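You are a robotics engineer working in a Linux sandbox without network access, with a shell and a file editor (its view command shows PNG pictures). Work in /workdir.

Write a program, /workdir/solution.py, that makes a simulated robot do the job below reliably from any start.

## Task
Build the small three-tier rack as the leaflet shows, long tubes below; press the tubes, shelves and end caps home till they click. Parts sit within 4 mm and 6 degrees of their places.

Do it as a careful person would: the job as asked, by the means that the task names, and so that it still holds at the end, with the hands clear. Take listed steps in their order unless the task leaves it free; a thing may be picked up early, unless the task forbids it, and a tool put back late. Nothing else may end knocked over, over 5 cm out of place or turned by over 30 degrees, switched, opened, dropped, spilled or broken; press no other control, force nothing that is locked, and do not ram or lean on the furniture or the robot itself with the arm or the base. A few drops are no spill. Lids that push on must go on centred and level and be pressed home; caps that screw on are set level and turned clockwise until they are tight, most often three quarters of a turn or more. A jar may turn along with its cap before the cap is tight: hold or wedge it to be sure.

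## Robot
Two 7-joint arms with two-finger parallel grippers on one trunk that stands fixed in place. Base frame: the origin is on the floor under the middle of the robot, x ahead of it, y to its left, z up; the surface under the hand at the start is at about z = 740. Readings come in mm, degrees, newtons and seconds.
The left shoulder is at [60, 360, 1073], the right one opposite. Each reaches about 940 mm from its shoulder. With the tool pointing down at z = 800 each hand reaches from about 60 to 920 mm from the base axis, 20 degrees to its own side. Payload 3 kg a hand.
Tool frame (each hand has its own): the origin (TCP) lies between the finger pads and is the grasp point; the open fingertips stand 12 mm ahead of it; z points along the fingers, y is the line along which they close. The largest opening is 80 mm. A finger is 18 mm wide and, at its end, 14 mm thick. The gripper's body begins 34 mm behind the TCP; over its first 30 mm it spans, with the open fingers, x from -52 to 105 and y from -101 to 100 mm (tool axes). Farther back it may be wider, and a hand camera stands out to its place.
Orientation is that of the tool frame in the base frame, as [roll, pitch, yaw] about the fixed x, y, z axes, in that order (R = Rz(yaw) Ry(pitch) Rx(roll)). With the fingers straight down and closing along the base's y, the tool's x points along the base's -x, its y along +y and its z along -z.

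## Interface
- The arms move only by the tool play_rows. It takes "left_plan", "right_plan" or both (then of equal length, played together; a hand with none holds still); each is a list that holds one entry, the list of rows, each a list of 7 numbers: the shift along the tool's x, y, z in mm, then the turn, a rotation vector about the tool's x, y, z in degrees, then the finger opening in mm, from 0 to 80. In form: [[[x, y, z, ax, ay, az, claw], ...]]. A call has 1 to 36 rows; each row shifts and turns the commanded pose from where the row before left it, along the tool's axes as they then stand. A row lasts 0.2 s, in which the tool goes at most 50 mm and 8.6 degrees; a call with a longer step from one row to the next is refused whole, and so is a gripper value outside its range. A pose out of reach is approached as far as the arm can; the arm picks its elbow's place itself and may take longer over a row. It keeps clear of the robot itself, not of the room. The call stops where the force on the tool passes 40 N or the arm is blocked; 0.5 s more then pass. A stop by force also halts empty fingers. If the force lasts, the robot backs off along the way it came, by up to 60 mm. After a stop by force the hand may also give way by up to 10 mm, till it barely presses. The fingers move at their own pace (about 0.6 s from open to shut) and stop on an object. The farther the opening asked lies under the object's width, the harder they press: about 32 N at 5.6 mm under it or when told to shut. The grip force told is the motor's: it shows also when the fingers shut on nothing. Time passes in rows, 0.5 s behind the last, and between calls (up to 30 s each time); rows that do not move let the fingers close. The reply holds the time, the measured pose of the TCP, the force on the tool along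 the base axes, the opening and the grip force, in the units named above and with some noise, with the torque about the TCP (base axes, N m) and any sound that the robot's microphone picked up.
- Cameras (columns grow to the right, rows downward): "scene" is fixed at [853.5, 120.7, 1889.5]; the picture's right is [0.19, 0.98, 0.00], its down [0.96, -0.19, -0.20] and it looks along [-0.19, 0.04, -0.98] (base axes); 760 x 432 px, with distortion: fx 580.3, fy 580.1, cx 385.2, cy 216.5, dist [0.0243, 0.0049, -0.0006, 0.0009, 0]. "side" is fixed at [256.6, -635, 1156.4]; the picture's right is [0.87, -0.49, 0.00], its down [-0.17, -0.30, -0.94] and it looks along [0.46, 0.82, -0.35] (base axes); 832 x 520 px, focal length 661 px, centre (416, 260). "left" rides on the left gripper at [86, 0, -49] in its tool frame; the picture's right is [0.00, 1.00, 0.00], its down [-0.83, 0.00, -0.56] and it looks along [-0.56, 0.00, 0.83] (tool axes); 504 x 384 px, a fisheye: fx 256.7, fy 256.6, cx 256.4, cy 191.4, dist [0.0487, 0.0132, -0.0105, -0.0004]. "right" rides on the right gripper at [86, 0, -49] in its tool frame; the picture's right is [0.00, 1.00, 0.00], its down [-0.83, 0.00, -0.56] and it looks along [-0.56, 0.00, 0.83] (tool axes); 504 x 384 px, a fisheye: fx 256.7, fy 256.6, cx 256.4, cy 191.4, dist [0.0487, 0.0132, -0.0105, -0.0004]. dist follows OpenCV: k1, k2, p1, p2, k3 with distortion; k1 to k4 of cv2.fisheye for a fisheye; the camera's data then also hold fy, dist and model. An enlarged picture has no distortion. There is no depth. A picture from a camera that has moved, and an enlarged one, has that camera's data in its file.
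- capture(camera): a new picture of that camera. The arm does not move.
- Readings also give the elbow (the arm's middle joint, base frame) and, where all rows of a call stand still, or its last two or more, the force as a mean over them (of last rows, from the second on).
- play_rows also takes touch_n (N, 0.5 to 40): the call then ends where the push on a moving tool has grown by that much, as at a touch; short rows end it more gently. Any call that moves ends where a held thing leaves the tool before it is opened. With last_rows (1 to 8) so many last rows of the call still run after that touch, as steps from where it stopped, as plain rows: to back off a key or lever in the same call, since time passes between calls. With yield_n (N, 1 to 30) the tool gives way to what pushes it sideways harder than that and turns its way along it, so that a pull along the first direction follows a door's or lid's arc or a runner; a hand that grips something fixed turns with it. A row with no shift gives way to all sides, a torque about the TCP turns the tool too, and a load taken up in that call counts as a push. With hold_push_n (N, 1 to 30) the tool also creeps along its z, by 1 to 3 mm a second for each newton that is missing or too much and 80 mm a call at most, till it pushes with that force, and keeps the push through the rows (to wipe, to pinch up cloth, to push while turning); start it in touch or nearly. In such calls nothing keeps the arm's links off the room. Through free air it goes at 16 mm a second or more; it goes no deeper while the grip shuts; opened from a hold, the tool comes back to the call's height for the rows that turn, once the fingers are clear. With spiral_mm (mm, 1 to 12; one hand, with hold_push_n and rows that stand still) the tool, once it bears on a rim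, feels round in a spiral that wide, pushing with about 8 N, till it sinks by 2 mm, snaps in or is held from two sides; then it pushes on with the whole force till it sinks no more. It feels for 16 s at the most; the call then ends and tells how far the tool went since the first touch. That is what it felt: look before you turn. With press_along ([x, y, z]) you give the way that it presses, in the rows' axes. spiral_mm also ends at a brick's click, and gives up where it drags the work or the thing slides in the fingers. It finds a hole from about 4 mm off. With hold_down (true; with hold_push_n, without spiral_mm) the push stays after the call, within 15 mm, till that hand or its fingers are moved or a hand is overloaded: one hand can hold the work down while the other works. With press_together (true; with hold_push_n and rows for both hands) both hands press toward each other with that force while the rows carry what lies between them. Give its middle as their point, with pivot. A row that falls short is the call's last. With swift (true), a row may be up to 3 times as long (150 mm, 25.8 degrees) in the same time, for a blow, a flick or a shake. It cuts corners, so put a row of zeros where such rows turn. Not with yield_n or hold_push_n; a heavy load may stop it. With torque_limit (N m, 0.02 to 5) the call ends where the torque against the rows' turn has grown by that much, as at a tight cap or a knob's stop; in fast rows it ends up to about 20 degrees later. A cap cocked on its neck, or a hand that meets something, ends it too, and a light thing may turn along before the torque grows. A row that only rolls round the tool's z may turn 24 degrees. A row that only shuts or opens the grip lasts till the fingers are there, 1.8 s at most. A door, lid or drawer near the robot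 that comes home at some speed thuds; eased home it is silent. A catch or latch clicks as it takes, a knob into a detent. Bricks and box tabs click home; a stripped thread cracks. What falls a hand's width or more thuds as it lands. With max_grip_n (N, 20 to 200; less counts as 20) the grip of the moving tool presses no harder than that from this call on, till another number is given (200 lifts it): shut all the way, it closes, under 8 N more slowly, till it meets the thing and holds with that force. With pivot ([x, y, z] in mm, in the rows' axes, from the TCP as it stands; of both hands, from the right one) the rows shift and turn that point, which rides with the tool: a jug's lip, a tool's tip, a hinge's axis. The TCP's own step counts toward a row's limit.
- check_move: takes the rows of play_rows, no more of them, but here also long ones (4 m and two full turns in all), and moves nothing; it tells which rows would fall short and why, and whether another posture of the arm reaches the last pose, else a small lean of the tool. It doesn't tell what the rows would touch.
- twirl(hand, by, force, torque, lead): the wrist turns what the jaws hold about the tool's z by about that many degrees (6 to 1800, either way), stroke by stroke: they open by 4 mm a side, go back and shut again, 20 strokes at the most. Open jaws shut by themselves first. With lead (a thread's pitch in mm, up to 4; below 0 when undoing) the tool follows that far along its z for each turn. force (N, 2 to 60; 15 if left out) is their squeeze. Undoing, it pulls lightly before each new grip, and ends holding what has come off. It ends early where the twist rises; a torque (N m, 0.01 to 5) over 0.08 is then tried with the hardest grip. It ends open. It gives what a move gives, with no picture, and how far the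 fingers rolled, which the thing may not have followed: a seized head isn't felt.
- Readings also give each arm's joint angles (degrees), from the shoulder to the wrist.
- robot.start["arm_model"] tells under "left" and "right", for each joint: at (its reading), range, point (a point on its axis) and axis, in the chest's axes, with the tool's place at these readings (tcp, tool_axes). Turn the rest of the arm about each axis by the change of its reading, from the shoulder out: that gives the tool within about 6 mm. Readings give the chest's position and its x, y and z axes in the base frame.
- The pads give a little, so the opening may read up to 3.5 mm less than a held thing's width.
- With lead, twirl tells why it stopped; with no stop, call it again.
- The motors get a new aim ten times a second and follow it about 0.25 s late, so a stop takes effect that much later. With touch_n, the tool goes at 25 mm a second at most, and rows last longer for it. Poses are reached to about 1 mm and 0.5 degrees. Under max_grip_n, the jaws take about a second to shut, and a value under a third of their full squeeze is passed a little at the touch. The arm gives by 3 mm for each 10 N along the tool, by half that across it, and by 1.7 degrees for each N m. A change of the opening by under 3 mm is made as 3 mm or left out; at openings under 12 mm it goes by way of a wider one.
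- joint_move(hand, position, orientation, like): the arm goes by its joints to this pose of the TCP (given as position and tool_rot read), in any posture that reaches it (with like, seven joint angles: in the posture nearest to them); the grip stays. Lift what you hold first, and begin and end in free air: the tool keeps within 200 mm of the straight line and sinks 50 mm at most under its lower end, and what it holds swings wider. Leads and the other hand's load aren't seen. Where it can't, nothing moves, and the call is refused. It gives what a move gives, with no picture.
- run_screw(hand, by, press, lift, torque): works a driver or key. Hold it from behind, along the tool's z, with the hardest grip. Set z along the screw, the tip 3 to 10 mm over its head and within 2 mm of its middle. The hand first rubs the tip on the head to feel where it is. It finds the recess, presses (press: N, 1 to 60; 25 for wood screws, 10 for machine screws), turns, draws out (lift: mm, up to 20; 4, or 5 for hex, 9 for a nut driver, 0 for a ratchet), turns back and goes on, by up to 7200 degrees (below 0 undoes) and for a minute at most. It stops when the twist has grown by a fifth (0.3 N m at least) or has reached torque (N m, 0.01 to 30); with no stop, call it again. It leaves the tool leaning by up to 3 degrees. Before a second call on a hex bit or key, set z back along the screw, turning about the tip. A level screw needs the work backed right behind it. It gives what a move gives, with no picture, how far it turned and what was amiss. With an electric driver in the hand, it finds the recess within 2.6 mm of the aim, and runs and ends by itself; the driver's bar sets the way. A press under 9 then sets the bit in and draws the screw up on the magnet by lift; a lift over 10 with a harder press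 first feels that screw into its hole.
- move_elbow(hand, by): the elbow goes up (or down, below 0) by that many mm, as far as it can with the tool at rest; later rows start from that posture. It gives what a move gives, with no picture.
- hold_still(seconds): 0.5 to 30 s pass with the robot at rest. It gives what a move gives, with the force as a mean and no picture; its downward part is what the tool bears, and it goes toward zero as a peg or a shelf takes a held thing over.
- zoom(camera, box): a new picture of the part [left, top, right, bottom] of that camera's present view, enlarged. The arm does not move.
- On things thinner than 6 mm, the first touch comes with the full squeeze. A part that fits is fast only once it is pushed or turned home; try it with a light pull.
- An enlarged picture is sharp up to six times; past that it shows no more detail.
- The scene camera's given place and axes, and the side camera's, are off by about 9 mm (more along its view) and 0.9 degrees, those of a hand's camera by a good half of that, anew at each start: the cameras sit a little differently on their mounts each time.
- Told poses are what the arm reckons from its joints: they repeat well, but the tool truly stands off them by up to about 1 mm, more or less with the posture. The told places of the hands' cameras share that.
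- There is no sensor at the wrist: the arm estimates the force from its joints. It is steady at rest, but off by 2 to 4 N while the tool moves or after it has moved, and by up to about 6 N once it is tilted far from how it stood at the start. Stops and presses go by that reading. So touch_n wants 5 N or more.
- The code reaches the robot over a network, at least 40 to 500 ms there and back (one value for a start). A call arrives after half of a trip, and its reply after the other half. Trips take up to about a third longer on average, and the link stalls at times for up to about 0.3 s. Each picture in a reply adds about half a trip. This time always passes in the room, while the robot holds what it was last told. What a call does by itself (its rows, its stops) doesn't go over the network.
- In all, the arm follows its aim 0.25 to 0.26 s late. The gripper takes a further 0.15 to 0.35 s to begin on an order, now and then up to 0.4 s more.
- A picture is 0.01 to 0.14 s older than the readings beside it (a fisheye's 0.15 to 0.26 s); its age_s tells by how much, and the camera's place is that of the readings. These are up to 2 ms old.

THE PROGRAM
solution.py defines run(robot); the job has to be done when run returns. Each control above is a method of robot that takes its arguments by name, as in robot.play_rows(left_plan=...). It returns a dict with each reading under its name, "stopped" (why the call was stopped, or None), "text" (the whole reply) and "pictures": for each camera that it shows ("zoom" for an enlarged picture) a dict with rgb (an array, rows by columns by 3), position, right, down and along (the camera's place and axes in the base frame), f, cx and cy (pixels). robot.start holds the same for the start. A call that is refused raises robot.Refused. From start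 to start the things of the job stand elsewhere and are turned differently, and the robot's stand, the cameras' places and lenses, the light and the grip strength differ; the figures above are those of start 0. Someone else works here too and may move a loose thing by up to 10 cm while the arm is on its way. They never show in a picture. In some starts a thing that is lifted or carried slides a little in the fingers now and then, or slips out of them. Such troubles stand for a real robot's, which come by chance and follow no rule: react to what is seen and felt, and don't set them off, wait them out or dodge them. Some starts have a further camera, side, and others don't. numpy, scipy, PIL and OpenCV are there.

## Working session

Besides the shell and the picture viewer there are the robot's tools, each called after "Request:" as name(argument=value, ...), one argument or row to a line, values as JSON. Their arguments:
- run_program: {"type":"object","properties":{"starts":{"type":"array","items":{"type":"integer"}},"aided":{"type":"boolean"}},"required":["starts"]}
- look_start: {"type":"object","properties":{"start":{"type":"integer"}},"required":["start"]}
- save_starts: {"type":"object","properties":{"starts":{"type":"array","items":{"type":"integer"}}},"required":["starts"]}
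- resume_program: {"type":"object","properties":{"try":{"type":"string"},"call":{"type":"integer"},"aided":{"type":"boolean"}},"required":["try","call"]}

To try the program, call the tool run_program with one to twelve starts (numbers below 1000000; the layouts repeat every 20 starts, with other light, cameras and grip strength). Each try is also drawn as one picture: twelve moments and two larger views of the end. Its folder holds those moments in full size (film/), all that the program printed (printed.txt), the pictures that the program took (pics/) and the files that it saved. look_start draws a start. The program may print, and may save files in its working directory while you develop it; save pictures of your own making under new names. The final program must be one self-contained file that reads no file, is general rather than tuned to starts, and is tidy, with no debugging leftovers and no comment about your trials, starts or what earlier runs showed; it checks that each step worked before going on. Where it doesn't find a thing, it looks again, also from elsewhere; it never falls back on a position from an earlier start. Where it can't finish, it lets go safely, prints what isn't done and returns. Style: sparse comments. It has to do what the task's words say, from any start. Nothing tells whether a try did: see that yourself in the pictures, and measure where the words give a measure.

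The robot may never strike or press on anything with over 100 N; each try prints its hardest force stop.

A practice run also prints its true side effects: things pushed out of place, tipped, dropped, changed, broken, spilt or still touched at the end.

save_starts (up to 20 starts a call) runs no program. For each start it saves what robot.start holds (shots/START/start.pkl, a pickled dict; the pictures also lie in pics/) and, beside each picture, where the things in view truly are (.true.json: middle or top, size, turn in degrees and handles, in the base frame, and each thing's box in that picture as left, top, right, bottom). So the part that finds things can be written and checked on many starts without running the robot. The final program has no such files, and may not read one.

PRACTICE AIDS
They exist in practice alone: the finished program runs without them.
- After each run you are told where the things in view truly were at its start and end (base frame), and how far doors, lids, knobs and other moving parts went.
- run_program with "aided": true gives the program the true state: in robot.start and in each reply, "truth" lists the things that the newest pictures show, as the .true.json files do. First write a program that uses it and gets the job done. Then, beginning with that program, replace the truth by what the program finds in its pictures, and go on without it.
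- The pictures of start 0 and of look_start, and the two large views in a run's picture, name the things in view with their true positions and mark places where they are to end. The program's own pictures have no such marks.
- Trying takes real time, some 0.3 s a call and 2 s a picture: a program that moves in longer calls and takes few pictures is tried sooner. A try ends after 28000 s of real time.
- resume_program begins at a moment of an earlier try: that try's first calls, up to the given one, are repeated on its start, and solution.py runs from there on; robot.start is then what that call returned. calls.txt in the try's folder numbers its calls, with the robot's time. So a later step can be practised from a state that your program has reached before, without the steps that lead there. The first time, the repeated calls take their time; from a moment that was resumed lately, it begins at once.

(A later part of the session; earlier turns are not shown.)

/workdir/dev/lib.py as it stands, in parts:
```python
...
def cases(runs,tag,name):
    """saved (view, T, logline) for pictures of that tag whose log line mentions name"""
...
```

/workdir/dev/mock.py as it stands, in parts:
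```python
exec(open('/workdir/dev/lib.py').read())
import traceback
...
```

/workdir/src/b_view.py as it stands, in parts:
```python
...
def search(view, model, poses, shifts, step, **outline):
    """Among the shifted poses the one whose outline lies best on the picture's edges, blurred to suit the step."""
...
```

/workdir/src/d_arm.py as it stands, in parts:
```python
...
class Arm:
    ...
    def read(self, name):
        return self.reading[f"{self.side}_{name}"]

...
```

```bash
cd /workdir && grep -vE 'large|panel \[|\] cap \[|tubes|mount|straight|\] rack' runs/029_start65/log.txt | awk '/^\[308\|/{n=1} n>=1' | grep -E 'PICK|held|true|short|TROUB|press|\.\.' | sed -E 's/stopped in row ([0-9]+) \((left|right) hand\):/r\1/; s/the force on the tool changed.*/touch/; s/ +/ /g' | cut -c1-150 | head -12; echo; grep -vE 'large|panel \[|\] cap \[|tubes|mount|straight|\] rack' runs/029_start74/log.txt | grep -m1 -B45 'pressed False' | grep -E 'PICK|held|true|short|TROUB|press|\.\.' | sed -E 's/stopped in row ([0-9]+) \((left|right) hand\):/r\1/; s/the force on the tool changed.*/touch/; s/ +/ /g' | cut -c1-150 | tail -32; python3 - <<'EOF'
exec(open('/workdir/dev/lib.py').read())
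import re
for v,T,l in cases('029_*','held',''):
    m=re.search(r'T\[(.*?)\] tilt (\d+)/([\d.]+)',v.after); n=re.findall(r'\[([^\[\]|]*)\]',l)
    a,b=[np.array(x.split(),float) for x in n]; q=[float(x) for x in re.findall(r'([\d.]+) \[',l)]
    t=np.array(m.group(1).split(),float) if m else np.zeros(3)
    if norm(t)>40: t*=0
    used=q[1]>q[0]+.06+.01*norm(a[:3]-b[:3])
    if (norm(t)>3 or used or q[0]<.45) and not re.search('start65/o0[3-7]|start74/o0[34]',v.file): print(v.file[4:],re.sub(' +',' ',l.split('held')[1]),'USED'*int(used),re.sub(' +',' ',v.after.split('true')[-1]))
EOF
```

```text
[308|460] PICK long tube right [ 773.8 -217.15] 0.12 49.27 0.0 
[324|474] held long tube 0.77 [-0.44 0.04 1.09 0.42 -0.64 0. ] or 0.63 [-11.75 0.2 12.23 0.52 12.28 -0.05]
[324|474] pic o028_held
[324|474] true T[ 0.6 0.6 18.5] tilt 0/0.6 dyaw -7
[327|477] .. right [557.5 -51.5 893.6] [ 0.12 -0.34 -17.78 -0.1 -0.2 0. ] [ 1.8 -0.4 2.1] 8.7 r3 touch
[327|477] short 17.79 [ 1.8 -0.4 2.1] [ 0.05 0.19 -0.01]
[332|482] held long tube 0.76 [-0.25 0.03 1.21 0.34 -0.14 0. ] or 0.52 [-12.32 -0.03 12.04 0.14 11.34 -0.01]
[332|482] pic o030_held
[332|482] true T[ 0.7 0.2 18.4] tilt 1/0.4 dyaw -7
[335|486] .. right [558.5 -52.4 893.6] [ 0.01 -0.65 -17.66 0.1 0.4 -0. ] [ 0.1 -1.6 1.8] 8.7 r4 touch
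[335|486] short 17.66 [ 0.1 -1.6 1.8] [ 0.12 -0.03 0.13]
[340|491] held long tube 0.71 [-0.15 0.02 1.67 0.25 -0.07 0. ] or 0.64 [-10.68 0.14 12.13 0.17 14.21 -0.02]

[420|595] short 25.67 [0.3 0.3 0.1] [0.13 0.04 0.11]
[424|600] held long tube 0.61 [-1.03 -0.35 -0.15 0.42 -1.48 -0. ] or 0.6 [ 12.86 -0.01 -8.85 0.77 -18.14 0.13]
[424|600] pic o037_held
[424|600] true T[ 5.5 -0.4 9. ] tilt 3/0.8 dyaw -6
[426|602] .. right [559.9 107.9 897.2] [-0.74 -0.03 -5.48 0. -0.2 0. ] [-0.2 0. 8.3] 9.2 
[427|604] .. right [559.2 107.5 896.9] [ 0.36 0.12 -21.67 0. 0.1 -0. ] [-0.5 0. 0.6] 9.2 r3 touch
[427|604] short 21.67 [-0.5 0. 0.6] [ 0. -0.02 0.08]
[431|610] held long tube 0.56 [-0.66 -0.25 -0.53 0.41 -0.35 -0. ] or 0.59 [ 12.91 0.1 -11.79 0.8 -16.71 0.13]
[431|610] pic o039_held
[431|610] true T[ 4.5 -1.1 9.8] tilt 5/1.4 dyaw -7
[432|612] held long tube 0.6 [-0.17 -0.4 0.77 0.43 -1.23 -0. ] or 0.57 [ 13. -0.25 -10.71 0.58 -17.62 0.1 ]
[432|612] pic o041_held
[432|612] true T[ 5. -0.6 8. ] tilt 3/1.4 dyaw -7
[434|615] held long tube 0.59 [-0.68 -0.28 -0.47 0.45 -1.36 -0. ] or 0.67 [ 12.97 0.15 -11.73 0.88 -16.23 0.14]
[434|615] pic o043_held
[434|615] true T[ 5. -0.4 10.1] tilt 5/0.3 dyaw -6
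[436|618] .. right [565.8 111.1 896.6] [-0.65 -0.1 -5.22 0.1 -0.2 -0. ] [-0.6 0.1 9.8] 9.2 
[437|620] .. right [565.7 110.6 896.6] [ 0.24 -0.22 -21.7 0. 0. -0. ] [-0.1 0. 1.3] 9.2 r3 touch
[437|620] short 21.7 [-0.1 0. 1.3] [ 0.07 -0.05 0.07]
[440|626] held long tube 0.7 [-0.54 -0.27 -0.79 0.72 -1.01 0. ] or 0.45 [ 13.28 -0.22 -11.86 0.59 -15.98 0.09]
[440|626] pic o045_held
[440|626] true T[ 6.3 -0.1 9.7] tilt 6/0.4 dyaw -7
[442|627] .. right [562.8 111.7 896.6] [-0.62 -0.34 -5.56 0.1 -0.2 -0. ] [ 0.2 -1.6 10.6] 9.2 
[443|628] .. right [562.1 112.3 896. ] [ -0.01 0.76 -21.43 -0. 0. -0. ] [-1. -0.1 -0.8] 9.2 r4 touch
[443|628] short 21.43 [-1. -0.1 -0.8] [ 0.15 -0.33 0.05]
[447|633] held long tube 0.73 [-0.18 -0.31 -0.39 0.69 -0.28 -0. ] or 0.57 [ 12.78 -0.19 -10.66 0.65 -13.92 0.09]
[447|633] pic o047_held
[447|633] true T[ 6.6 -0.6 9.1] tilt 6/0.7 dyaw -7
[451|637] short 0.26 [ 0.2 -0.7 -0.6] [ 0.08 -0.02 0.08]
[453|639] press False -10.64 [0.3 0.1 0.6]
[460|642] .. right [ 387.7 -388. 1132.5] [ 2.3 2. -2.5 0.2 -0.1 0.1] [-0.3 -0.2 0.5] 30.2 
[470|647] pressed False -19.6 [ 1.1 -0.5 1.5]
start62/o018_held  side panel 0.64 [-0.27 -0.22 -1.68 -0.18 -0.32 0.13] or 0.71 [-0.56 -0.37 -1.5 -0.29 -0.01 0.08] USED  T[1. 0.3 1.6] tilt 0/0.6 dyaw -0
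start62/o055_held  short tube 0.66 [ 0.38 -0.2 -0.06 0.03 -0.12 0. ] or 0.62 [-10.41 -0.27 5.82 -0.25 20.63 0.05]   T[3. 0.2 0. ] tilt 0/0.3 dyaw 1
start63/o026_held  long tube 0.9 [ 0.52 0.93 -0.18 -0.22 0.2 0.02] or 0.42 [-12.35 0.96 4.74 0.18 19.18 -0.04]   T[ 2.9 -1.5 -0.7] tilt 1/0.7 dyaw -0
start63/o029_held  long tube 0.81 [ 0.41 0.76 0.23 -0.05 0.28 0. ] or 0.77 [ 2.05 0.72 7.79 -0.21 -2.42 0.01]   T[ 3.2 -1.5 -1. ] tilt 0/0.3 dyaw -0
start63/o032_held  long tube 0.92 [ 0.65 1.06 -0.01 -0.37 0.49 0.05] or 0.55 [ 2.77 1.07 12.7 -0.07 7.52 0.02]   T[ 3.1 -1.5 -0.7] tilt 0/0.6 dyaw -0
start63/o035_held  long tube 0.82 [ 1.11 1.03 -0.18 0.15 0.94 -0.04] or 0.65 [ 6.03 0.9 11.88 0.04 10.43 -0.02]   T[ 3.7 -1.5 -1.3] tilt 0/1.0 dyaw 0
start63/o052_held  short tube 0.77 [ 0.31 0.74 -0.96 -0.18 1.07 0. ] or 0.36 [-5.84 0.59 4.65 -0.21 16.4 0.03]   T[ 3.2 -1.1 0.8] tilt 0/1.1 dyaw -1
start64/o023_held  long tube 0.43 [ 1.1 0.58 0.03 -0.47 1.08 0. ] or 0.35 [-10.44 0.32 7.96 0.1 13.8 -0.01]   T[ 5.4 -0.5 0.2] tilt 0/1.1 dyaw 0
start65/o028_held  long tube 0.77 [-0.44 0.04 1.09 0.42 -0.64 0. ] or 0.63 [-11.75 0.2 12.23 0.52 12.28 -0.05]   T[ 0.6 0.6 18.5] tilt 0/0.6 dyaw -7
start67/o018_held  side panel 0.44 [-0.17 0.27 -0.14 -0.23 0.77 0.56] or 0.66 [ 0.62 0.62 -0.29 0.28 -0.48 0.48] USED  T[-0. 0. -0.6] tilt 0/0.6 dyaw -0
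start69/o012_held  side panel 0.54 [-0.21 0.01 2.45 -0.11 0.58 0.07] or 0.78 [-0.22 0.03 5.94 -0.2 -0.08 0.08] USED  T[-0.2 -1. -0.6] tilt 1/0.5 dyaw 0
start70/o012_held  side panel 0.31 [-0.35 0.26 1.14 -1.34 0.24 0.13] or 0.41 [-4.29 0.3 9.9 -0.74 3.82 0.16]   T[-0.1 -1.3 -1.6] tilt 0/1.3 dyaw 0
start70/o018_held  side panel 0.35 [-0.07 0.66 0.01 -0.69 -0.02 0.34] or 0.41 [-4.13 0.35 8.77 -0.7 3.79 0.2 ]   T[-0.4 -1.1 -0.3] tilt 0/0.4 dyaw 0
start70/o040_held  side panel 0.34 [-0.11 0.38 -0.28 -0.72 0.87 0.14] or 0.49 [-2.53 0.62 6.41 -0.05 2.73 0.35] USED  T[ 1.5 -1.1 -6.7] tilt 0/2.7 dyaw 0
start71/o034_held  side panel 0.8 [ 0.38 -0.21 -1.19 0.32 0.05 -0.02] or 0.42 [-12.4 -0.23 1.74 0.15 21.13 -0.1 ]   T[-1.5 3.9 1. ] tilt 0/0.6 dyaw 4
start71/o066_held  side panel 0.64 [ 1.76 -0.21 -1.64 -0.11 1.34 -0.11] or 0.79 [ 2.4 -0.25 -0.93 -0.09 0.09 -0.05] USED  T[-1.8 0.9 0.9] tilt 0/0.1 dyaw 0
start72/o062_held  short tube 0.69 [ 1.69 -0.25 -0.8 0. 3.19 0. ] or 0.89 [ 3.96 -0.28 0.13 -0.03 0.8 0. ] USED  T[2.5 0.6 0.3] tilt 0/0.8 dyaw -1
start72/o069_held  side panel 0.63 [ 1.27 -0.32 -0.7 0.24 1.18 -0.1 ] or 0.86 [ 1.93 -0.36 -0.67 0.25 -0.23 -0.06] USED  T[-0.1 0.4 0.8] tilt 0/0.6 dyaw -1
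start74/o018_held  black shelf 0.67 [ 0.7 -0.05 -1.8 -0.39 0.26 0.07] or 0.76 [ 0.88 -0.02 -1.58 -0.32 0.63 0.05] USED  T[-1.6 1. 1.6] tilt 1/0.7 dyaw -0
start74/o027_held  long tube 0.61 [-0.85 -0.08 -0.12 -0.14 -2.23 -0. ] or 0.64 [ 12.41 0.22 -9.02 0.33 -16.52 0.05]   T[ 3.9 -0.1 20.6] tilt 1/2.4 dyaw -6
start74/o029_held  long tube 0.43 [-0.54 -0.19 0.22 0.34 -0.9 -0. ] or 0.68 [ 12.28 -0.02 -11.82 0.45 -15.02 0.06] USED  T[ 0.7 -0. 33.5] tilt 2/12.9 dyaw -6
```

```bash
cd /workdir; ls; wc -l src/*.py; cat src/a_geom.py src/b_view.py
```

```text
data
dev
pics
runs
shots
solution.py
src
start0
v
  231 src/a_geom.py
  204 src/b_view.py
  203 src/c_map.py
  154 src/d_arm.py
  398 src/e_plan.py
  368 src/f_job.py
   57 src/z_dev.py
 1615 total
"""Builds the three-tier rack with both arms, guided by the hand cameras.

Lengths are in mm, angles in degrees. Poses are 4x4 matrices; a part's origin is the middle of its foot.
"""
from dataclasses import dataclass, replace
from itertools import product

import cv2
import numpy as np
from numpy.linalg import inv, norm
from scipy.optimize import least_squares, linear_sum_assignment
from scipy.spatial import KDTree
from scipy.spatial.transform import Rotation


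class Trouble(Exception):
    """A step went wrong; it may work after a fresh look."""


# ---------------------------------------------------------------- geometry

def rot(vector):
    return Rotation.from_rotvec(vector, degrees=True).as_matrix()


def rotvec(R):
    return Rotation.from_matrix(R).as_rotvec(degrees=True)


def frame(position=(0, 0, 0), R=np.eye(3)):
    T = np.eye(4)
    T[:3, :3], T[:3, 3] = R, position
    return T


def flat(x, y, z, yaw=0.0):
    c, s = np.cos(np.radians(yaw)), np.sin(np.radians(yaw))
    return np.array([[c, -s, 0, x], [s, c, 0, y], [0, 0, 1, z], [0, 0, 0, 1]])


def raised(T, dz):
    return flat(0, 0, dz) @ T


def twist(six):
    return frame(six[:3], rot(six[3:]))


def untwist(T):
    return np.r_[T[:3, 3], rotvec(T[:3, :3])]


def apply(T, points):
    return np.asarray(points, float) @ T[:3, :3].T + T[:3, 3]


def apply_each(poses, points):
    return np.asarray(points, float) @ poses[:, :3, :3].transpose(0, 2, 1) + poses[:, None, :3, 3]


def unit(v):
    return v / np.maximum(norm(v, axis=-1, keepdims=True), 1e-9)


def wrap(angle, period=360):
    return (angle + period / 2) % period - period / 2


def yaw_of(T):
    return np.degrees(np.arctan2(-T[..., 0, 1], T[..., 1, 1]))


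def lean_of(T):
    return np.degrees(np.arccos(np.clip(T[2, 2], -1, 1)))


def down(position, yaw=0.0, tilt=0.0):
    """Tool pose with the fingers down. At yaw 0 the camera is on the robot's side; tilt lowers the camera."""
    c, s = np.cos(np.radians(tilt)), np.sin(np.radians(tilt))
    return flat(*position, yaw) @ frame(R=[[-c, 0, s], [0, 1, 0], [-s, 0, -c]])


class Round:
    """A cylinder or cone along z. Rims 0 and 1 are its foot and its top."""

    def __init__(self, height, radius, top_radius=None, rims=(0, 1), bore=None):
        self.height, self.r0, self.r1 = height, radius, top_radius or radius
        self.rings = [((0, self.r0), (height, self.r1))[k] for k in rims] + ([(height, bore)] if bore else [])

    def edges(self, eye, step):
        points, tangents = [np.zeros((0, 3))], [np.zeros((0, 3))]
        for z, r in self.rings:
            a = np.linspace(0, 2 * np.pi, int(3 * np.pi * r / step) + 6, endpoint=False)
            points.append(np.c_[r * np.cos(a), r * np.sin(a), a * 0 + z])
            tangents.append(np.c_[-np.sin(a), np.cos(a), a * 0])
        grazing = (self.r0 + (self.r1 - self.r0) * eye[2] / self.height) / max(norm(eye[:2]), 1e-6)
        if abs(grazing) < 1:
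            n = int(self.height / step) + 1
            for a in np.arctan2(eye[1], eye[0]) + np.arccos(grazing) * np.array([-1, 1]):
                out = np.array([np.cos(a), np.sin(a), 0])
                side = (self.r1 - self.r0) * out + [0, 0, self.height]
                points.append(self.r0 * out + (np.arange(n)[:, None] + 0.5) / n * side)
                tangents.append(np.tile(unit(side), (n, 1)))
        return np.vstack(points), np.vstack(tangents)

    def hides(self, points, eye, grow):
        ray = eye - points
        dz = np.where(abs(ray[:, 2]) < 1e-9, 1e-9, ray[:, 2])
        a, b = (-grow - points[:, 2]) / dz, (self.height + grow - points[:, 2]) / dz
        lo, hi = np.maximum(np.minimum(a, b), 0), np.minimum(np.maximum(a, b), 1)
        nearest = -(points[:, :2] * ray[:, :2]).sum(1) / np.maximum((ray[:, :2] ** 2).sum(1), 1e-9)
        hit = np.zeros(len(points), bool)
        for t in (lo, hi, np.clip(nearest, lo, hi)):
            q = points + t[:, None] * ray
            hit |= np.hypot(q[:, 0], q[:, 1]) < self.r0 + (self.r1 - self.r0) * q[:, 2] / self.height + grow
        return hit & (lo < hi)


class Box:
    """A box; only its edges along the given axes are looked for in pictures."""

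    def __init__(self, lo, hi, axes=(0, 1, 2)):
        self.lo, self.hi, self.axes = np.minimum(lo, hi) * 1.0, np.maximum(lo, hi) * 1.0, axes

    def corners(self):
        return np.array(list(product(*zip(self.lo, self.hi))))

    def edges(self, eye, step):
        points, tangents = [np.zeros((0, 3))], [np.zeros((0, 3))]
        for k, a, b in product(self.axes, (self.lo, self.hi), (self.lo, self.hi)):
            n = int((self.hi[k] - self.lo[k]) / step / 2) + 1
            line = np.zeros((n, 3))
            line[:, k] = self.lo[k] + (np.arange(n) + 0.5) / n * (self.hi[k] - self.lo[k])
            line[:, k - 1], line[:, k - 2] = a[k - 1], b[k - 2]
            points.append(line)
            tangents.append(np.tile(np.eye(3)[k], (n, 1)))
        return np.vstack(points), np.vstack(tangents)

    def hides(self, points, eye, grow):
        ray = np.where(abs(eye - points) < 1e-9, 1e-9, eye - points)
        a, b = (self.lo - grow - points) / ray, (self.hi + grow - points) / ray
        return np.maximum(np.minimum(a, b).max(1), 0) < np.minimum(np.maximum(a, b).min(1), 1)

    def distance(self, points):
        beyond = np.maximum(self.lo - points, points - self.hi)
        return norm(np.maximum(beyond, 0), axis=-1) + np.minimum(beyond.max(-1), 0)

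    def surface(self, step=14):
        axes = [np.linspace(a, b, int(np.ceil((b - a) / step)) + 1) for a, b in zip(self.lo, self.hi)]
        points = np.stack(np.meshgrid(*axes), -1).reshape(-1, 3)
        return points[self.distance(points) > -1e-6]


def placed(model, T):
    """A model is a list of (solid, pose)."""
    return [(solid, T @ pose) for solid, pose in model]


def hidden(model, points, eye, grow):
    hit = np.zeros(len(points), bool)
    for solid, pose in model:
        back = inv(pose)
        hit |= solid.hides(apply(back, points), apply(back, eye), grow)
    return hit


# ---------------------------------------------------------------- the parts

HERE = np.eye(4)
TABLE = 740.0
SOCKETS = [(105 * i, 52 * j) for i in (-1, 1) for j in (-1, 1)]
SOCKET_HEIGHT, SOCKET_DEPTH, CLOTH_HEIGHT, CAP_DEPTH = 38, 14, 24, 5
HOLES = [(48 * i - 72, 24 * j) for j in (-1, 1) for i in range(4)]
HOLE_FLOOR = 5


@dataclass(eq=False)
class Kind:
    name: str
    model: list
    size: tuple
    dark: bool = False

    def __post_init__(self):
        x, y, self.height = self.size
        self.box = Box((-x / 2, -y / 2, 0), (x / 2, y / 2, self.height))
        self.surface = self.box.surface()


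def shelf_kind(name):
    along_x = rot([0, 90, 0])
    model = [(Round(SOCKET_HEIGHT, 9, bore=6.5), flat(x, y, 0)) for x, y in SOCKETS]
    model += [(Box((-82.8, -52, CLOTH_HEIGHT - 1), (82.8, 52, CLOTH_HEIGHT), axes=(1,)), HERE)]
    for s in (-1, 1):
        model += [(Box((-4, -52, 7), (4, 52, 31.5), axes=()), flat(105 * s, 0, 0)),
                  (Round(210, 4, rims=()), frame((-105, 52 * s, 19), along_x)),
                  (Round(165.6, 4.8, rims=()), frame((-82.8, 52 * s, 19), along_x))]
    return Kind(name, model, (228, 122, SOCKET_HEIGHT))


def tube_kind(name, length):
    model = [(Round(length - 2, 5, rims=(0,)), flat(0, 0, 1)), (Round(1, 5, 4, rims=(1,)), flat(0, 0, length - 1))]
    return Kind(name, model, (10, 10, length))


BLACK, BLUE, RED = (shelf_kind(colour + " shelf") for colour in ("black", "blue", "red"))
LONG, SHORT = tube_kind("long tube", 125), tube_kind("short tube", 90)
PANEL = Kind("side panel", [(Round(52, 9, bore=7), flat(0, 52 * s, 0)) for s in (-1, 1)]
             + [(Box((-1.5, -44, 0), (1.5, 44, 52), axes=(1,)), HERE)], (18, 122, 52), dark=True)
CAP = Kind("end cap", [(Round(15, 12), HERE), (Round(5, 12, 7.2, rims=(1,)), flat(0, 0, 15))], (24, 24, 20), dark=True)
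BLOCK = Kind("tube block", [(Box((-100, -46, 0), (100, 46, 26)), HERE)], (200, 92, 26))
SHELVES, TUBES, ROUND = (BLACK, BLUE, RED), (LONG, SHORT), (LONG, SHORT, CAP)


@dataclass(eq=False)
class Part:
    kind: Kind
    T: np.ndarray

    @property
    def xy(self):
        return self.T[:2, 3]

    @property
    def model(self):
        return placed(self.kind.model, self.T)

    @property
    def surface(self):
        return apply(self.T, self.kind.surface)


# ---------------------------------------------------------------- fitting models to pictures

def gripper_boxes(opening):
    half = opening / 2
    boxes = [Box((-36, -102, -125), (36, 102, -34))]
    for s in (-1, 1):
        boxes += [Box((-10, s * half, -12), (10, s * (half + 15), 12)),
                  Box((-12, s * (half + 2), -36), (12, s * (half + 28), -10))]
    return boxes


def camera_pose(picture):
    axes = np.c_[picture["right"], picture["down"], picture["along"]]
    return frame(picture["position"], Rotation.from_matrix(axes).as_matrix())


def project(picture, camera, points):
    p = (np.asarray(points, float) - camera[:3, 3]) @ camera[:3, :3]
    if picture.get("model") == "fisheye":
        r = np.maximum(np.hypot(p[..., 0], p[..., 1]), 1e-9)
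        angle = np.arctan2(r, p[..., 2])
        gain = angle * np.polyval([*picture["dist"][::-1], 1], np.minimum(angle, 1.35) ** 2) / r
    else:
        gain = 1 / np.maximum(p[..., 2], 1e-6)
    return np.stack([picture["cx"] + picture["f"] * p[..., 0] * gain,
                     picture["cy"] + picture.get("fy", picture["f"]) * p[..., 1] * gain], -1)


def remounted(camera, tool, error):
    """The camera pose with its mounting error (shift and turn in the tool's axes) taken in."""
    axes = tool[:3, :3]
    return frame(camera[:3, 3] + axes @ error[:3], rot(axes @ error[3:]) @ camera[:3, :3])


def sample(image, uv):
    uv = uv.astype(np.float32)
    return cv2.remap(image, uv[..., 0], uv[..., 1], cv2.INTER_LINEAR, borderMode=cv2.BORDER_REPLICATE)


class View:
    """A picture from a hand camera. `error` is that hand's own array, so later calibration reaches old views."""

    def __init__(self, picture, tool, opening, error):
        self.picture, self.tool, self.error = picture, tool, error
        self.told = camera_pose(picture)
        self.image = cv2.GaussianBlur(picture["rgb"].astype(np.float32), (0, 0), 0.9)
        self.gripper = [(box, tool) for box in gripper_boxes(opening)]

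    @property
    def camera(self):
        return remounted(self.told, self.tool, self.error)

    @property
    def eye(self):
        return self.camera[:3, 3]

    def project(self, points):
        return project(self.picture, self.camera, points)

    def scale(self, points):
        """Pixels per mm."""
        return self.picture["f"] / norm(points - self.eye, axis=-1)

    def inside(self, uv):
        return ((uv > 3) & (uv < np.array(self.image.shape[1::-1]) - 4)).all(-1)

    def sees(self, points):
        """Whether the points lie in the picture, away from the gripper."""
        ray = (points - self.eye) @ self.tool[:3, :3]
        return self.inside(self.project(points)) & (-ray[..., 0] < 1.19 * ray[..., 2])

    def outline(self, model, T, blockers=(), silhouette=False):
        """Visible edge points and their tangents, in the model's frame."""
        back, eye = inv(T), self.eye
        points, tangents = [], []
        for solid, pose in model:
            p, t = solid.edges(apply(inv(pose) @ back, eye), 2.0)
            points.append(apply(pose, p))
            tangents.append(t @ pose[:3, :3].T)
        points, tangents = np.vstack(points), np.vstack(tangents)
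        keep = self.inside(self.project(apply(T, points)))
        points, tangents, own_eye = points[keep], tangents[keep], apply(back, eye)
        keep = ~hidden(model, points, own_eye, -0.12)
        keep &= ~hidden([*self.gripper, *blockers], apply(T, points), eye, 1.5)
        if silhouette:
            aside = unit(np.cross(points - own_eye, tangents))
            covered = [hidden(model, own_eye + 3 * (points + s * aside - own_eye), own_eye, 0) for s in (-1, 1)]
            keep &= ~(covered[0] & covered[1])
        return points[keep], tangents[keep]

    def normals(self, points, tangents):
        uv = self.project(points)
        return uv, unit(self.project(points + 0.2 * tangents) - uv)[:, ::-1] * [1, -1]

    def edges_near(self, T, points, tangents, reach):
        """For each model point the likeliest picture edge within `reach` pixels: place, normal and weight."""
        uv, normal = self.normals(apply(T, points), tangents @ T[:3, :3].T)
        offsets = np.arange(-reach - 1, reach + 1.01, 0.5)
        across = uv[:, None] + offsets[:, None] * normal[:, None]
        along = (normal[:, ::-1] * [1, -1])[:, None]
        profile = sum(sample(self.image, across + k * along) for k in (-1.2, 0, 1.2)) / 3
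        slope = norm(profile[:, 2:] - profile[:, :-2], axis=2)
        a, b, c, offsets = slope[:, :-2], slope[:, 1:-1], slope[:, 2:], offsets[2:-2]
        merit = np.where((b >= a) & (b > c), b / (b + 8) * np.exp(-0.5 * (offsets / reach) ** 2), 0)
        best = np.arange(len(uv)), merit.argmax(1)
        a, b, c, found = a[best], b[best], c[best], merit[best] > 0
        offset = found * (offsets[best[1]] + 0.25 * (a - c) / np.minimum(a - 2 * b + c, -1e-6))
        return uv + offset[:, None] * normal, normal, found * b ** 2 / (b ** 2 + 16)


def lattice(span, step):
    """Shifts in the plane z = 0."""
    steps = np.arange(-span, span + 0.01, step)
    return np.array(list(product(steps, steps, [0])))


def search(view, model, poses, shifts, step, **outline):
    """Among the shifted poses the one whose outline lies best on the picture's edges, blurred to suit the step."""
    T = poses[len(poses) // 2]
    points, tangents = view.outline(model, T, **outline)
    if len(points) < 8:
        return T
    some = slice(None, None, len(points) // 200 + 1)
    points, tangents = points[some], tangents[some]
    image = cv2.GaussianBlur(view.image, (0, 0), max(0.4 * step * view.scale(apply(T, points)).mean(), 0.3))
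    slopes = np.dstack([cv2.Sobel(image, -1, 1, 0), cv2.Sobel(image, -1, 0, 1)]) / 8
    best_score, best = -1, T
    for pose in poses:
        world = apply(pose, points)
        normal = view.normals(world, tangents @ pose[:3, :3].T)[1].astype(np.float32)
        uv = view.project(world + shifts[:, None])
        both = sample(slopes, uv)
        slope = norm(both[..., :3] * normal[:, :1] + both[..., 3:] * normal[:, 1:], axis=2) * view.inside(uv)
        score = (slope / (slope + 5)).mean(1)
        if score.max() > best_score:
            best_score, best = score.max(), frame(shifts[score.argmax()]) @ pose
    return best


def slide(view, model, T, span, step, turns=(0,), **outline):
    return search(view, model, [T @ flat(0, 0, 0, turn) for turn in turns], lattice(span, step), step, **outline)


def fit(views, model, prior, sigma, reaches=(6, 4, 3, 2, 2), start=None, **outline):
    """Refines a pose against picture edges. Returns it with the share of the outline that was matched."""
    x = np.zeros(6) if start is None else untwist(inv(prior) @ start)
    stiffness = np.array(sigma, float) ** -2
    for reach in reaches:
        T, matches, scales = prior @ twist(x), [], []
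        for view in views:
            points, tangents = view.outline(model, T, **outline)
            if len(points) >= 8:
                matches.append((view.picture, view.camera, points, *view.edges_near(T, points, tangents, reach)))
                scales.append(view.scale(apply(T, points)))
        if not matches:
            return T, 0.0
        weights = np.concatenate([match[-1] for match in matches])

        def misses(x):
            T = prior @ twist(x)
            return np.concatenate([((project(picture, camera, apply(T, points)) - uv) * normal).sum(1)
                                   for picture, camera, points, uv, normal, _ in matches])

        miss = misses(x)
        J = np.array([(misses(x + 1e-3 * e) - miss) / 1e-3 for e in np.eye(6)]).T
        for _ in range(3):
            w = weights / (1 + (miss / max(reach / 4, 0.4)) ** 2) / 4
            x = x - np.linalg.solve(J.T @ (J * w[:, None]) + np.diag(stiffness), J.T @ (w * miss) + stiffness * x)
            miss = misses(x)
    return prior @ twist(x), float((weights * (abs(miss) < np.maximum(0.8, 0.3 * np.concatenate(scales)))).mean())


def likeliest(fits):
    return max(fits, key=lambda found: found[1], default=(None, 0))


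def level(T):
    return flat(*T[:3, 3], yaw_of(T))


def locate(views, model, T, span, turn=0.0, **outline):
    """Finds an upright thing near T."""
    step = max(span / 6, 1.0)
    turns = np.arange(-turn, turn + 0.01, step) if turn else (0,)
    sigma = (3, 3, 0.3, 0.02, 0.02, 2 if turn else 0.01)
    T, quality = likeliest(fit(views, model, guess, sigma, **outline)
                           for guess in (T, slide(views[0], model, T, span, step, turns, **outline)))
    return level(T), quality


def solve_mounting(sightings, model, T, error):
    """Fits a camera's mounting error and the pose of the thing that it saw from several sides."""
    spread = np.array([5, 5, 5, 0.5, 0.5, 0.5, 12, 12, 1.5, 0.05, 0.05, 3])

    def misses(x):
        pose = T @ twist(x[6:])
        return np.concatenate(
            [((project(view.picture, remounted(view.told, view.tool, x[:6]), apply(pose, points)) - uv) * normal).sum(1)
             * np.sqrt(weight) for view, points, uv, normal, weight in sightings] + [3 * x / spread])

    x = least_squares(misses, np.r_[error, np.zeros(6)], loss="soft_l1").x
    return x[:6], level(T @ twist(x[6:]))
```

```bash
cd /workdir; cat src/c_map.py src/d_arm.py
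```

```text
# ---------------------------------------------------------------- finding things on the table

CELL = 3.0
ORIGIN = np.array([220.0, -520.0])
GRID = ORIGIN + CELL * np.stack(np.mgrid[:290, :460], -1)


def cells(xy):
    index = np.round((np.asarray(xy)[..., :2] - ORIGIN) / CELL).astype(int)
    return np.clip(index[..., 0], 0, GRID.shape[0] - 1), np.clip(index[..., 1], 0, GRID.shape[1] - 1)


def grid_at(z):
    return np.dstack([GRID, np.full(GRID.shape[:2], z)])


def footprint(parts, margin):
    mask = np.zeros(GRID.shape[:2], np.uint8)
    for part in parts:
        corners = (apply(part.T, part.kind.box.corners())[:, :2] - ORIGIN) / CELL
        cv2.fillConvexPoly(mask, cv2.convexHull(np.int32(corners[:, ::-1].round())), 1)
    return cv2.dilate(mask, disc(margin)) > 0


def ramp(x, lo, hi):
    return np.clip((x - lo) / (hi - lo), 0, 1)


def disc(radius):
    return cv2.getStructuringElement(cv2.MORPH_ELLIPSE, (2 * int(radius / CELL) + 1,) * 2)


def stencil(shape, yaw):
    """The mean over the cells where shape(x, y) holds, as a filter kernel."""
    x, y = CELL * np.mgrid[-48:49, -48:49]
    c, s = np.cos(np.radians(yaw)), np.sin(np.radians(yaw))
    mask = shape(abs(c * x + s * y), abs(c * y - s * x))
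    return (mask / mask.sum()).astype(np.float32)


def match(terms, yaws):
    """Best score and yaw in each cell; a term is (map, shape, weight)."""
    scores = np.array([sum(weight * cv2.filter2D(image, -1, stencil(shape, yaw)) for image, shape, weight in terms)
                       for yaw in yaws])
    return scores.max(0), np.asarray(yaws)[scores.argmax(0)]


def peaks(score, yaw, floor, apart, most):
    score = score.copy()
    for _ in range(most):
        best = np.unravel_index(score.argmax(), score.shape)
        if score[best] < floor:
            return
        yield flat(*GRID[best], TABLE, yaw[best])
        score[norm(GRID - GRID[best], axis=2) < apart] = -np.inf


class Survey:
    """Colour maps of the table, merged from wide pictures."""

    def __init__(self, views, blockers=()):
        self.views, self.blockers = views, list(blockers)
        self.colours = [None] * len(views)
        for error in {id(view.error) for view in views}:
            own = [i for i, view in enumerate(views) if id(view.error) == error]
            tint = self.table_tint([views[i] for i in own])
            for i in own:
                self.colours[i] = self.classify(views[i], tint)
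        self.layers = {}

    @staticmethod
    def tint(image):
        log = np.log(image + 10)
        return log[..., [0, 2]] - log[..., 1:2]

    def table_tint(self, views):
        ground = grid_at(TABLE)[::3, ::3]
        tints = np.vstack([self.tint(sample(view.image, view.project(ground)))[
            view.sees(ground) & (norm(ground - view.eye, axis=2) < 480)] for view in views])
        greenness = -tints.sum(1)
        centre = np.median(tints[greenness > np.percentile(greenness, 50)], axis=0)
        for _ in range(5):
            centre = np.median(tints[norm(tints - centre, axis=1) < 0.08], axis=0)
        return centre

    def classify(self, view, table_tint):
        tint = self.tint(view.image) - table_tint
        red, blue = tint[..., 0], tint[..., 1]
        light = view.image.mean(2)
        alike = ramp(norm(tint, axis=2), 0.125, 0.08)
        bare = (alike * (light > 0.5 * np.median(light[alike > 0.5]))).astype(np.float32)
        spread = [cv2.GaussianBlur(cv2.resize(image, None, fx=0.25, fy=0.25, interpolation=cv2.INTER_AREA), (0, 0), 7)
                  for image in (bare * light, bare)]
        around = cv2.resize((spread[0] + 1e-3 * np.median(light)) / (spread[1] + 1e-3), light.shape[::-1])
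        dark = ramp(light / around, 0.65, 0.45) * ramp(norm(tint, axis=2), 0.5, 0.35)
        table = alike * (1 - dark)
        layers = dict(table=table, other=1 - table, dark=dark, green=-(red + blue) / 2, red=ramp(red, 0.5, 0.65),
                      blue=ramp(blue, 0.3, 0.42), wood=ramp(red, 0.12, 0.2) * ramp(blue, -0.06, -0.13))
        return {name: layer.astype(np.float32) for name, layer in layers.items()}

    def layer(self, colour, height):
        """How much of that colour the pictures show at that height over the table; near pictures count more."""
        if height not in self.layers:
            points = grid_at(TABLE + height)
            self.layers[height] = []
            for view in self.views:
                seen = view.sees(points)
                seen[seen] = ~hidden(self.blockers, points[seen], view.eye, 6)
                self.layers[height].append((view.project(points), seen * (400 / norm(points - view.eye, axis=2)) ** 6))
        total = sum(sample(colours[colour], uv) * weight for colours, (uv, weight) in zip(self.colours, self.layers[height]))
        weight = sum(weight for _, weight in self.layers[height])
        return np.where(weight > 1e-4, total / (weight + 1e-9), -1 if colour == "green" else 0).astype(np.float32)

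    def nearest(self, T, count):
        def rank(view):
            points = T[:3, 3] + [[50, 0, 10], [0, 0, 10], [-50, 0, 10]]
            seen = view.sees(points) & ~hidden(self.blockers, points, view.eye, 6)
            return norm(view.eye - T[:3, 3]) + 300 * (~seen).sum()
        return sorted(self.views, key=rank)[:count]

    def find_large(self, kind, taken):
        """Pose of a shelf or the block, or None."""
        other = self.layer("other", CLOTH_HEIGHT)
        if kind is BLACK:
            colour = other - sum(self.layer(name, CLOTH_HEIGHT) for name in ("red", "blue", "wood"))
        else:
            colour = self.layer({RED: "red", BLUE: "blue", BLOCK: "wood"}[kind], CLOTH_HEIGHT)
        a, b = (98, 44) if kind is BLOCK else (81, 54)
        long, wide = kind.size[0] / 2, kind.size[1] / 2
        terms = [(colour, lambda x, y: (x < a) & (y < b), 1.0),
                 (other, lambda x, y: (x < long + 22) & (y < wide + 22) & ((x > long + 4) | (y > wide + 4)), -0.7)]
        if kind is BLACK:
            terms += [(other, lambda x, y: (abs(x - 100) < 9) & (y < 58), 0.3)]
        else:
            terms += [(colour, lambda x, y: (x < a + 16) & (y < b + 16) & ((x > a + 4) | (y > b + 4)), -0.5)]
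        score, yaw = match(terms, np.arange(0, 180, 5))
        score[taken] = -1
        found = [locate(self.nearest(T, 1), kind.model, T, 15, 7.5, blockers=self.blockers)
                 for T in peaks(score, yaw, 0.3, 60, 3)]
        T, quality = likeliest(found)
        log('large', kind.name, score.max(), [f[1] for f in found])
        return T if quality > 0.3 else None

    def find_tubes(self, block):
        """The tubes that stand in the block; each row holds one length."""
        views, rows = self.nearest(block.T, 3), []
        blockers = block.model + self.blockers
        for kind, holes in product(TUBES, (HOLES[:4], HOLES[4:])):
            tubes = [Part(kind, block.T @ flat(x, y, HOLE_FLOOR)) for x, y in holes]
            rows.append([(fit(views, kind.model, tube.T, [1, 1] + [0.01] * 4, (3, 2), blockers=blockers)[1], tube)
                         for tube in tubes])
        log('tubes', np.array([[q for q, _ in row] for row in rows]).ravel())
        return max(rows[0] + rows[3], rows[1] + rows[2], key=lambda found: sum(quality for quality, _ in found))

    def table_top(self, parts):
        """The cells that are bare table or lie under or between the parts."""
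        top = self.layer("table", 0) > 0.5
        rows = top.mean(1) > 0.3 * top.mean(1).max()
        green = cv2.GaussianBlur(self.layer("green", 0), (0, 0), 1)
        top &= np.percentile(green[rows], 80, axis=0) > -0.045
        top |= footprint(parts, 6)
        top = cv2.morphologyEx(top.astype(np.uint8), cv2.MORPH_OPEN, disc(7))
        _, labels, stats, _ = cv2.connectedComponentsWithStats(top)
        top = (labels == 1 + stats[1:, cv2.CC_STAT_AREA].argmax()).astype(np.uint8)
        top = cv2.morphologyEx(np.pad(top, 40), cv2.MORPH_CLOSE, disc(75))[40:-40, 40:-40]
        return top > 0

    def find_small(self, allowed, blockers, panels, caps):
        """The upright panels and caps in the allowed cells."""
        blockers = blockers + self.blockers
        low, middle, high = (self.layer("dark", height) for height in (9, 26, 44))
        upright = np.minimum(np.minimum(low, middle), high)
        score, yaw = match([(upright, lambda x, y: np.hypot(x, y - 52) < 7, 0.6),
                            (upright, lambda x, y: (x < 2.5) & (y < 42), 0.4),
                            (upright, lambda x, y: (abs(x - 15) < 4) & (y < 40), -0.3)], np.arange(0, 180, 4))
        found = []
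        for T in peaks(np.where(allowed, score, 0), yaw, 0.4, 18, 3 * panels):
            T, quality = locate(self.nearest(T, 2), PANEL.model, T, 4, 3, blockers=blockers, silhouette=True)
            log('panel', T[:2, 3], yaw_of(T), score[cells(T[:3, 3])], quality)
            found.append((quality + score[cells(T[:3, 3])], quality, Part(PANEL, T)))
        parts = self.best_apart(found, panels, 0.3)
        allowed = allowed & ~footprint(parts, 9)
        blockers = blockers + [solid for part in parts for solid in part.model]
        score, yaw = match([(low, lambda x, y: np.hypot(x, y) < 10, 1.0),
                            (low, lambda x, y: abs(np.hypot(x, y) - 23) < 3, -1.0)], [0])
        found = []
        for T in peaks(np.where(allowed, score, 0), yaw, 0.3, 20, 3 * caps):
            T, quality = locate(self.nearest(T, 2), CAP.model, T, 4, blockers=blockers, silhouette=True)
            log('cap', T[:2, 3], score[cells(T[:3, 3])], quality)
            found.append((quality + score[cells(T[:3, 3])], quality, Part(CAP, T)))
        return parts + self.best_apart(found, caps, 0.3)

    @staticmethod
    def best_apart(found, count, floor):
        parts = []
        for _, quality, part in sorted(found, key=lambda f: -f[0]):
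            inner = (part.surface + part.surface.mean(0)) / 2
            clash = any(other.kind.box.distance(apply(inv(other.T), inner)).min() < 0 for other in parts)
            if quality > floor and not clash and len(parts) < count:
                parts.append(part)
        return parts


# ---------------------------------------------------------------- the arms

UPPER_ARM, FOREARM, HAND_LENGTH, WRIST_OFFSET = 326.6, 392.8, 207.0, 88.0
FOREARM_BALLS = np.array([(0, 0, 66), (0, 75, 60), (75, 75, 56), (150, 55, 56), (220, 0, 72)])
UP = np.array([0.0, 0.0, 1.0])
HAND_EXTRAS = [Box((-54, -35, -125), (-30, 35, -42)), Box((30, -9, -115), (80, 9, -55)),
               Box((66, -16, -76), (107, 16, -34)), Box((-62, -62, -300), (62, 62, -115))]


def pitch(vector, outward):
    return np.degrees(np.arctan2((vector * outward).sum(-1), -vector[..., 2]))


class Arm:
    def __init__(self, robot, side):
        self.robot, self.side, self.sign = robot, side, 1 if side == "left" else -1
        self.reading = robot.start
        self.shoulder = np.add(robot.start["chest position"], robot.start["arm_model"][side]["point"][1])
        self.lens = robot.start["pictures"][side]
        self.mount = inv(self.pose) @ camera_pose(self.lens)
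        self.error = np.zeros(6)
        self.opening = min(self.read("grip_width"), 80)
        self.home = down((390, 390 * self.sign, 1130))
        self.load = self.taken = self.grip = self.pushing_at = None
        self.parked = self.clicked = False

    def read(self, name):
        return self.reading[f"{self.side}_{name}"]

    @property
    def pose(self):
        return frame(self.read("position"), Rotation.from_euler("xyz", self.read("tool_rot"), degrees=True).as_matrix())

    def heading(self, position):
        offset = position[..., :2] - self.shoulder[:2]
        return np.degrees(np.arctan2(offset[..., 1], offset[..., 0]))

    def roll(self, poses):
        """About the angle of the last joint."""
        return wrap(self.sign * (yaw_of(poses) - self.heading(poses[..., :3, 3])) + 45) - 45

    def posture(self, poses):
        """Wrist, elbow and a measure of awkwardness (infinite out of reach) for tool poses, with the elbow up."""
        axis = poses[:, :3, 2]
        flange = poses[:, :3, 3] - HAND_LENGTH * axis
        outward = unit((flange - self.shoulder) * [1, 1, 0])
        wrist = flange - WRIST_OFFSET * unit(outward - (outward * axis).sum(1)[:, None] * axis)
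        span = norm(wrist - self.shoulder, axis=1)
        along = (wrist - self.shoulder) / span[:, None]
        foot = (UPPER_ARM ** 2 - FOREARM ** 2 + span ** 2) / (2 * span)
        rise = np.sqrt(np.maximum(UPPER_ARM ** 2 - foot ** 2, 0))
        elbow = self.shoulder + foot[:, None] * along + rise[:, None] * unit(UP - along[:, 2:] * along)
        bend = pitch(wrist - elbow, outward) - 12 - pitch(axis, outward)
        sideways = np.degrees(np.arcsin(abs((axis * np.cross(UP, outward)).sum(1))))
        skew = sideways / np.maximum(abs(bend), 8)
        roll = self.roll(poses)
        cost = 4 * ramp(span, 660, 705) ** 2 + 2 * ramp(span, 300, 250) + 3 * skew + (roll / 110) ** 2 + sideways / 20
        reached = (span < 705) & (span > 250) & (bend > -25) & (skew < 0.9) & (roll > -185) & (roll < 98)
        return wrist, elbow, np.where(reached, cost, np.inf)

    def balls(self, poses):
        """Centres of the FOREARM_BALLS. The forearm bulges out on the inner side of the wrist."""
        wrist, elbow, _ = self.posture(poses)
        inner = self.sign * unit(np.cross(wrist - self.shoulder, UP))
        return np.stack([wrist + along * unit(elbow - wrist) + aside * inner for along, aside, _ in FOREARM_BALLS], 1)

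    def line(self, start, goal, step=40.0):
        turn = (self.sign * (self.roll(goal) - self.roll(start))
                + self.heading(goal[:3, 3]) - self.heading(start[:3, 3]))
        rest = rotvec(start[:3, :3].T @ rot([0, 0, -turn]) @ goal[:3, :3])
        shift = goal[:3, 3] - start[:3, 3]
        count = int(max(1, np.ceil(norm(shift) / step), np.ceil((abs(turn) + norm(rest)) / 8.2)))
        return [frame(start[:3, 3] + t * shift, rot([0, 0, t * turn]) @ start[:3, :3] @ rot(t * rest))
                for t in np.arange(1, count + 1) / count]

    def play(self, poses, **options):
        """Plays the poses. Returns whether a touch ended the move; any other stop is trouble."""
        self.parked = False
        for first in range(0, len(poses), 36):
            batch = poses[first:first + 36]
            start = poses[first - 1] if first else self.pose if self.pushing_at is None else self.pushing_at
            rows = [[*map(float, untwist(inv(a) @ b)), float(self.opening)] for a, b in zip([start] + batch, batch)]
            self.reading = self.robot.play_rows(**{self.side + "_plan": [rows]}, **options)
            trace(self, batch[-1], options)  # dev
            self.pushing_at = batch[-1] if "touch_n" in options and not self.reading["stopped"] else None
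            self.clicked |= "snap" in str(self.reading.get("heard", ""))
            self.check_load()
            if self.reading["stopped"]:
                if "touch_n" in options:
                    return True
                raise Trouble(f"the {self.side} arm was stopped: {self.reading['stopped']}")
        if norm(self.pose[:3, 3] - poses[-1][:3, 3]) > 12 and "touch_n" not in options:
            raise Trouble(f"the {self.side} arm fell short")
        return False

    def check_load(self):
        if self.load and not self.holds():
            name, self.load = self.load.kind.name, None
            raise Trouble(f"the {name} left the fingers")

    def straighten(self):
        """Straight moves let the elbow wander sideways; this brings it back with the tool at rest."""
        joints, pose = self.read("joint angles"), self.pose
        if abs(joints[2]) > 16:
            like = [-self.sign * self.heading(pose[:3, 3]), joints[1], 0, joints[3], 0, joints[5], self.roll(pose)]
            try:
                self.reading = self.robot.joint_move(hand=self.side, position=self.read("position"),
                                                     orientation=self.read("tool_rot"), like=[*map(float, like)])
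            except self.robot.Refused:
                log('refused joint move')
                return
            log('   straight', self.side, joints, self.read("joint angles")[2], untwist(inv(pose) @ self.pose))
            self.check_load()

    def follow(self, waypoints, step=40.0, rest=0, **options):
        poses = [self.pose]
        for goal in waypoints:
            poses += self.line(poses[-1], goal, step)
        return self.play(poses[1:] + poses[-1:] * rest, **options)

    def lift(self, height, step=30.0):
        self.follow([raised(self.pose, height)], step)

    def lower(self, start, goal, step=4.0, touch=7.0):
        """Feels its way from start down to goal. Returns by how much it stays above the goal."""
        self.follow([start, goal], step, touch_n=touch)
        return self.pose[2, 3] - goal[2, 3]

    def set_opening(self, opening):
        self.opening = opening
        self.play([self.pose])

    def release(self):
        self.load = None
        self.set_opening(self.grip.opening)

    def holds(self):
        low, high = self.grip.widths
        return low < self.read("grip_width") < high

    def look(self, points=None):
        """A wide picture, or an enlarged one that takes in the points."""
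        if points is None:
            picture = self.robot.capture(camera=self.side)["pictures"][self.side]
        else:
            uv = project(self.lens, self.pose @ self.mount, points)
            size = np.array(self.lens["rgb"].shape[1::-1])
            half = np.clip(np.ptp(uv, axis=0) / 2 + 10, 75, size / 2)
            middle = np.clip((uv.min(0) + uv.max(0)) / 2, half, size - half)
            low, high = np.clip([middle - half, middle + half], 0, size)
            picture = self.robot.zoom(camera=self.side, box=[float(v) for v in (*low, *high)])["pictures"]["zoom"]
        return View(picture, self.pose, self.read("grip_width"), self.error)
```

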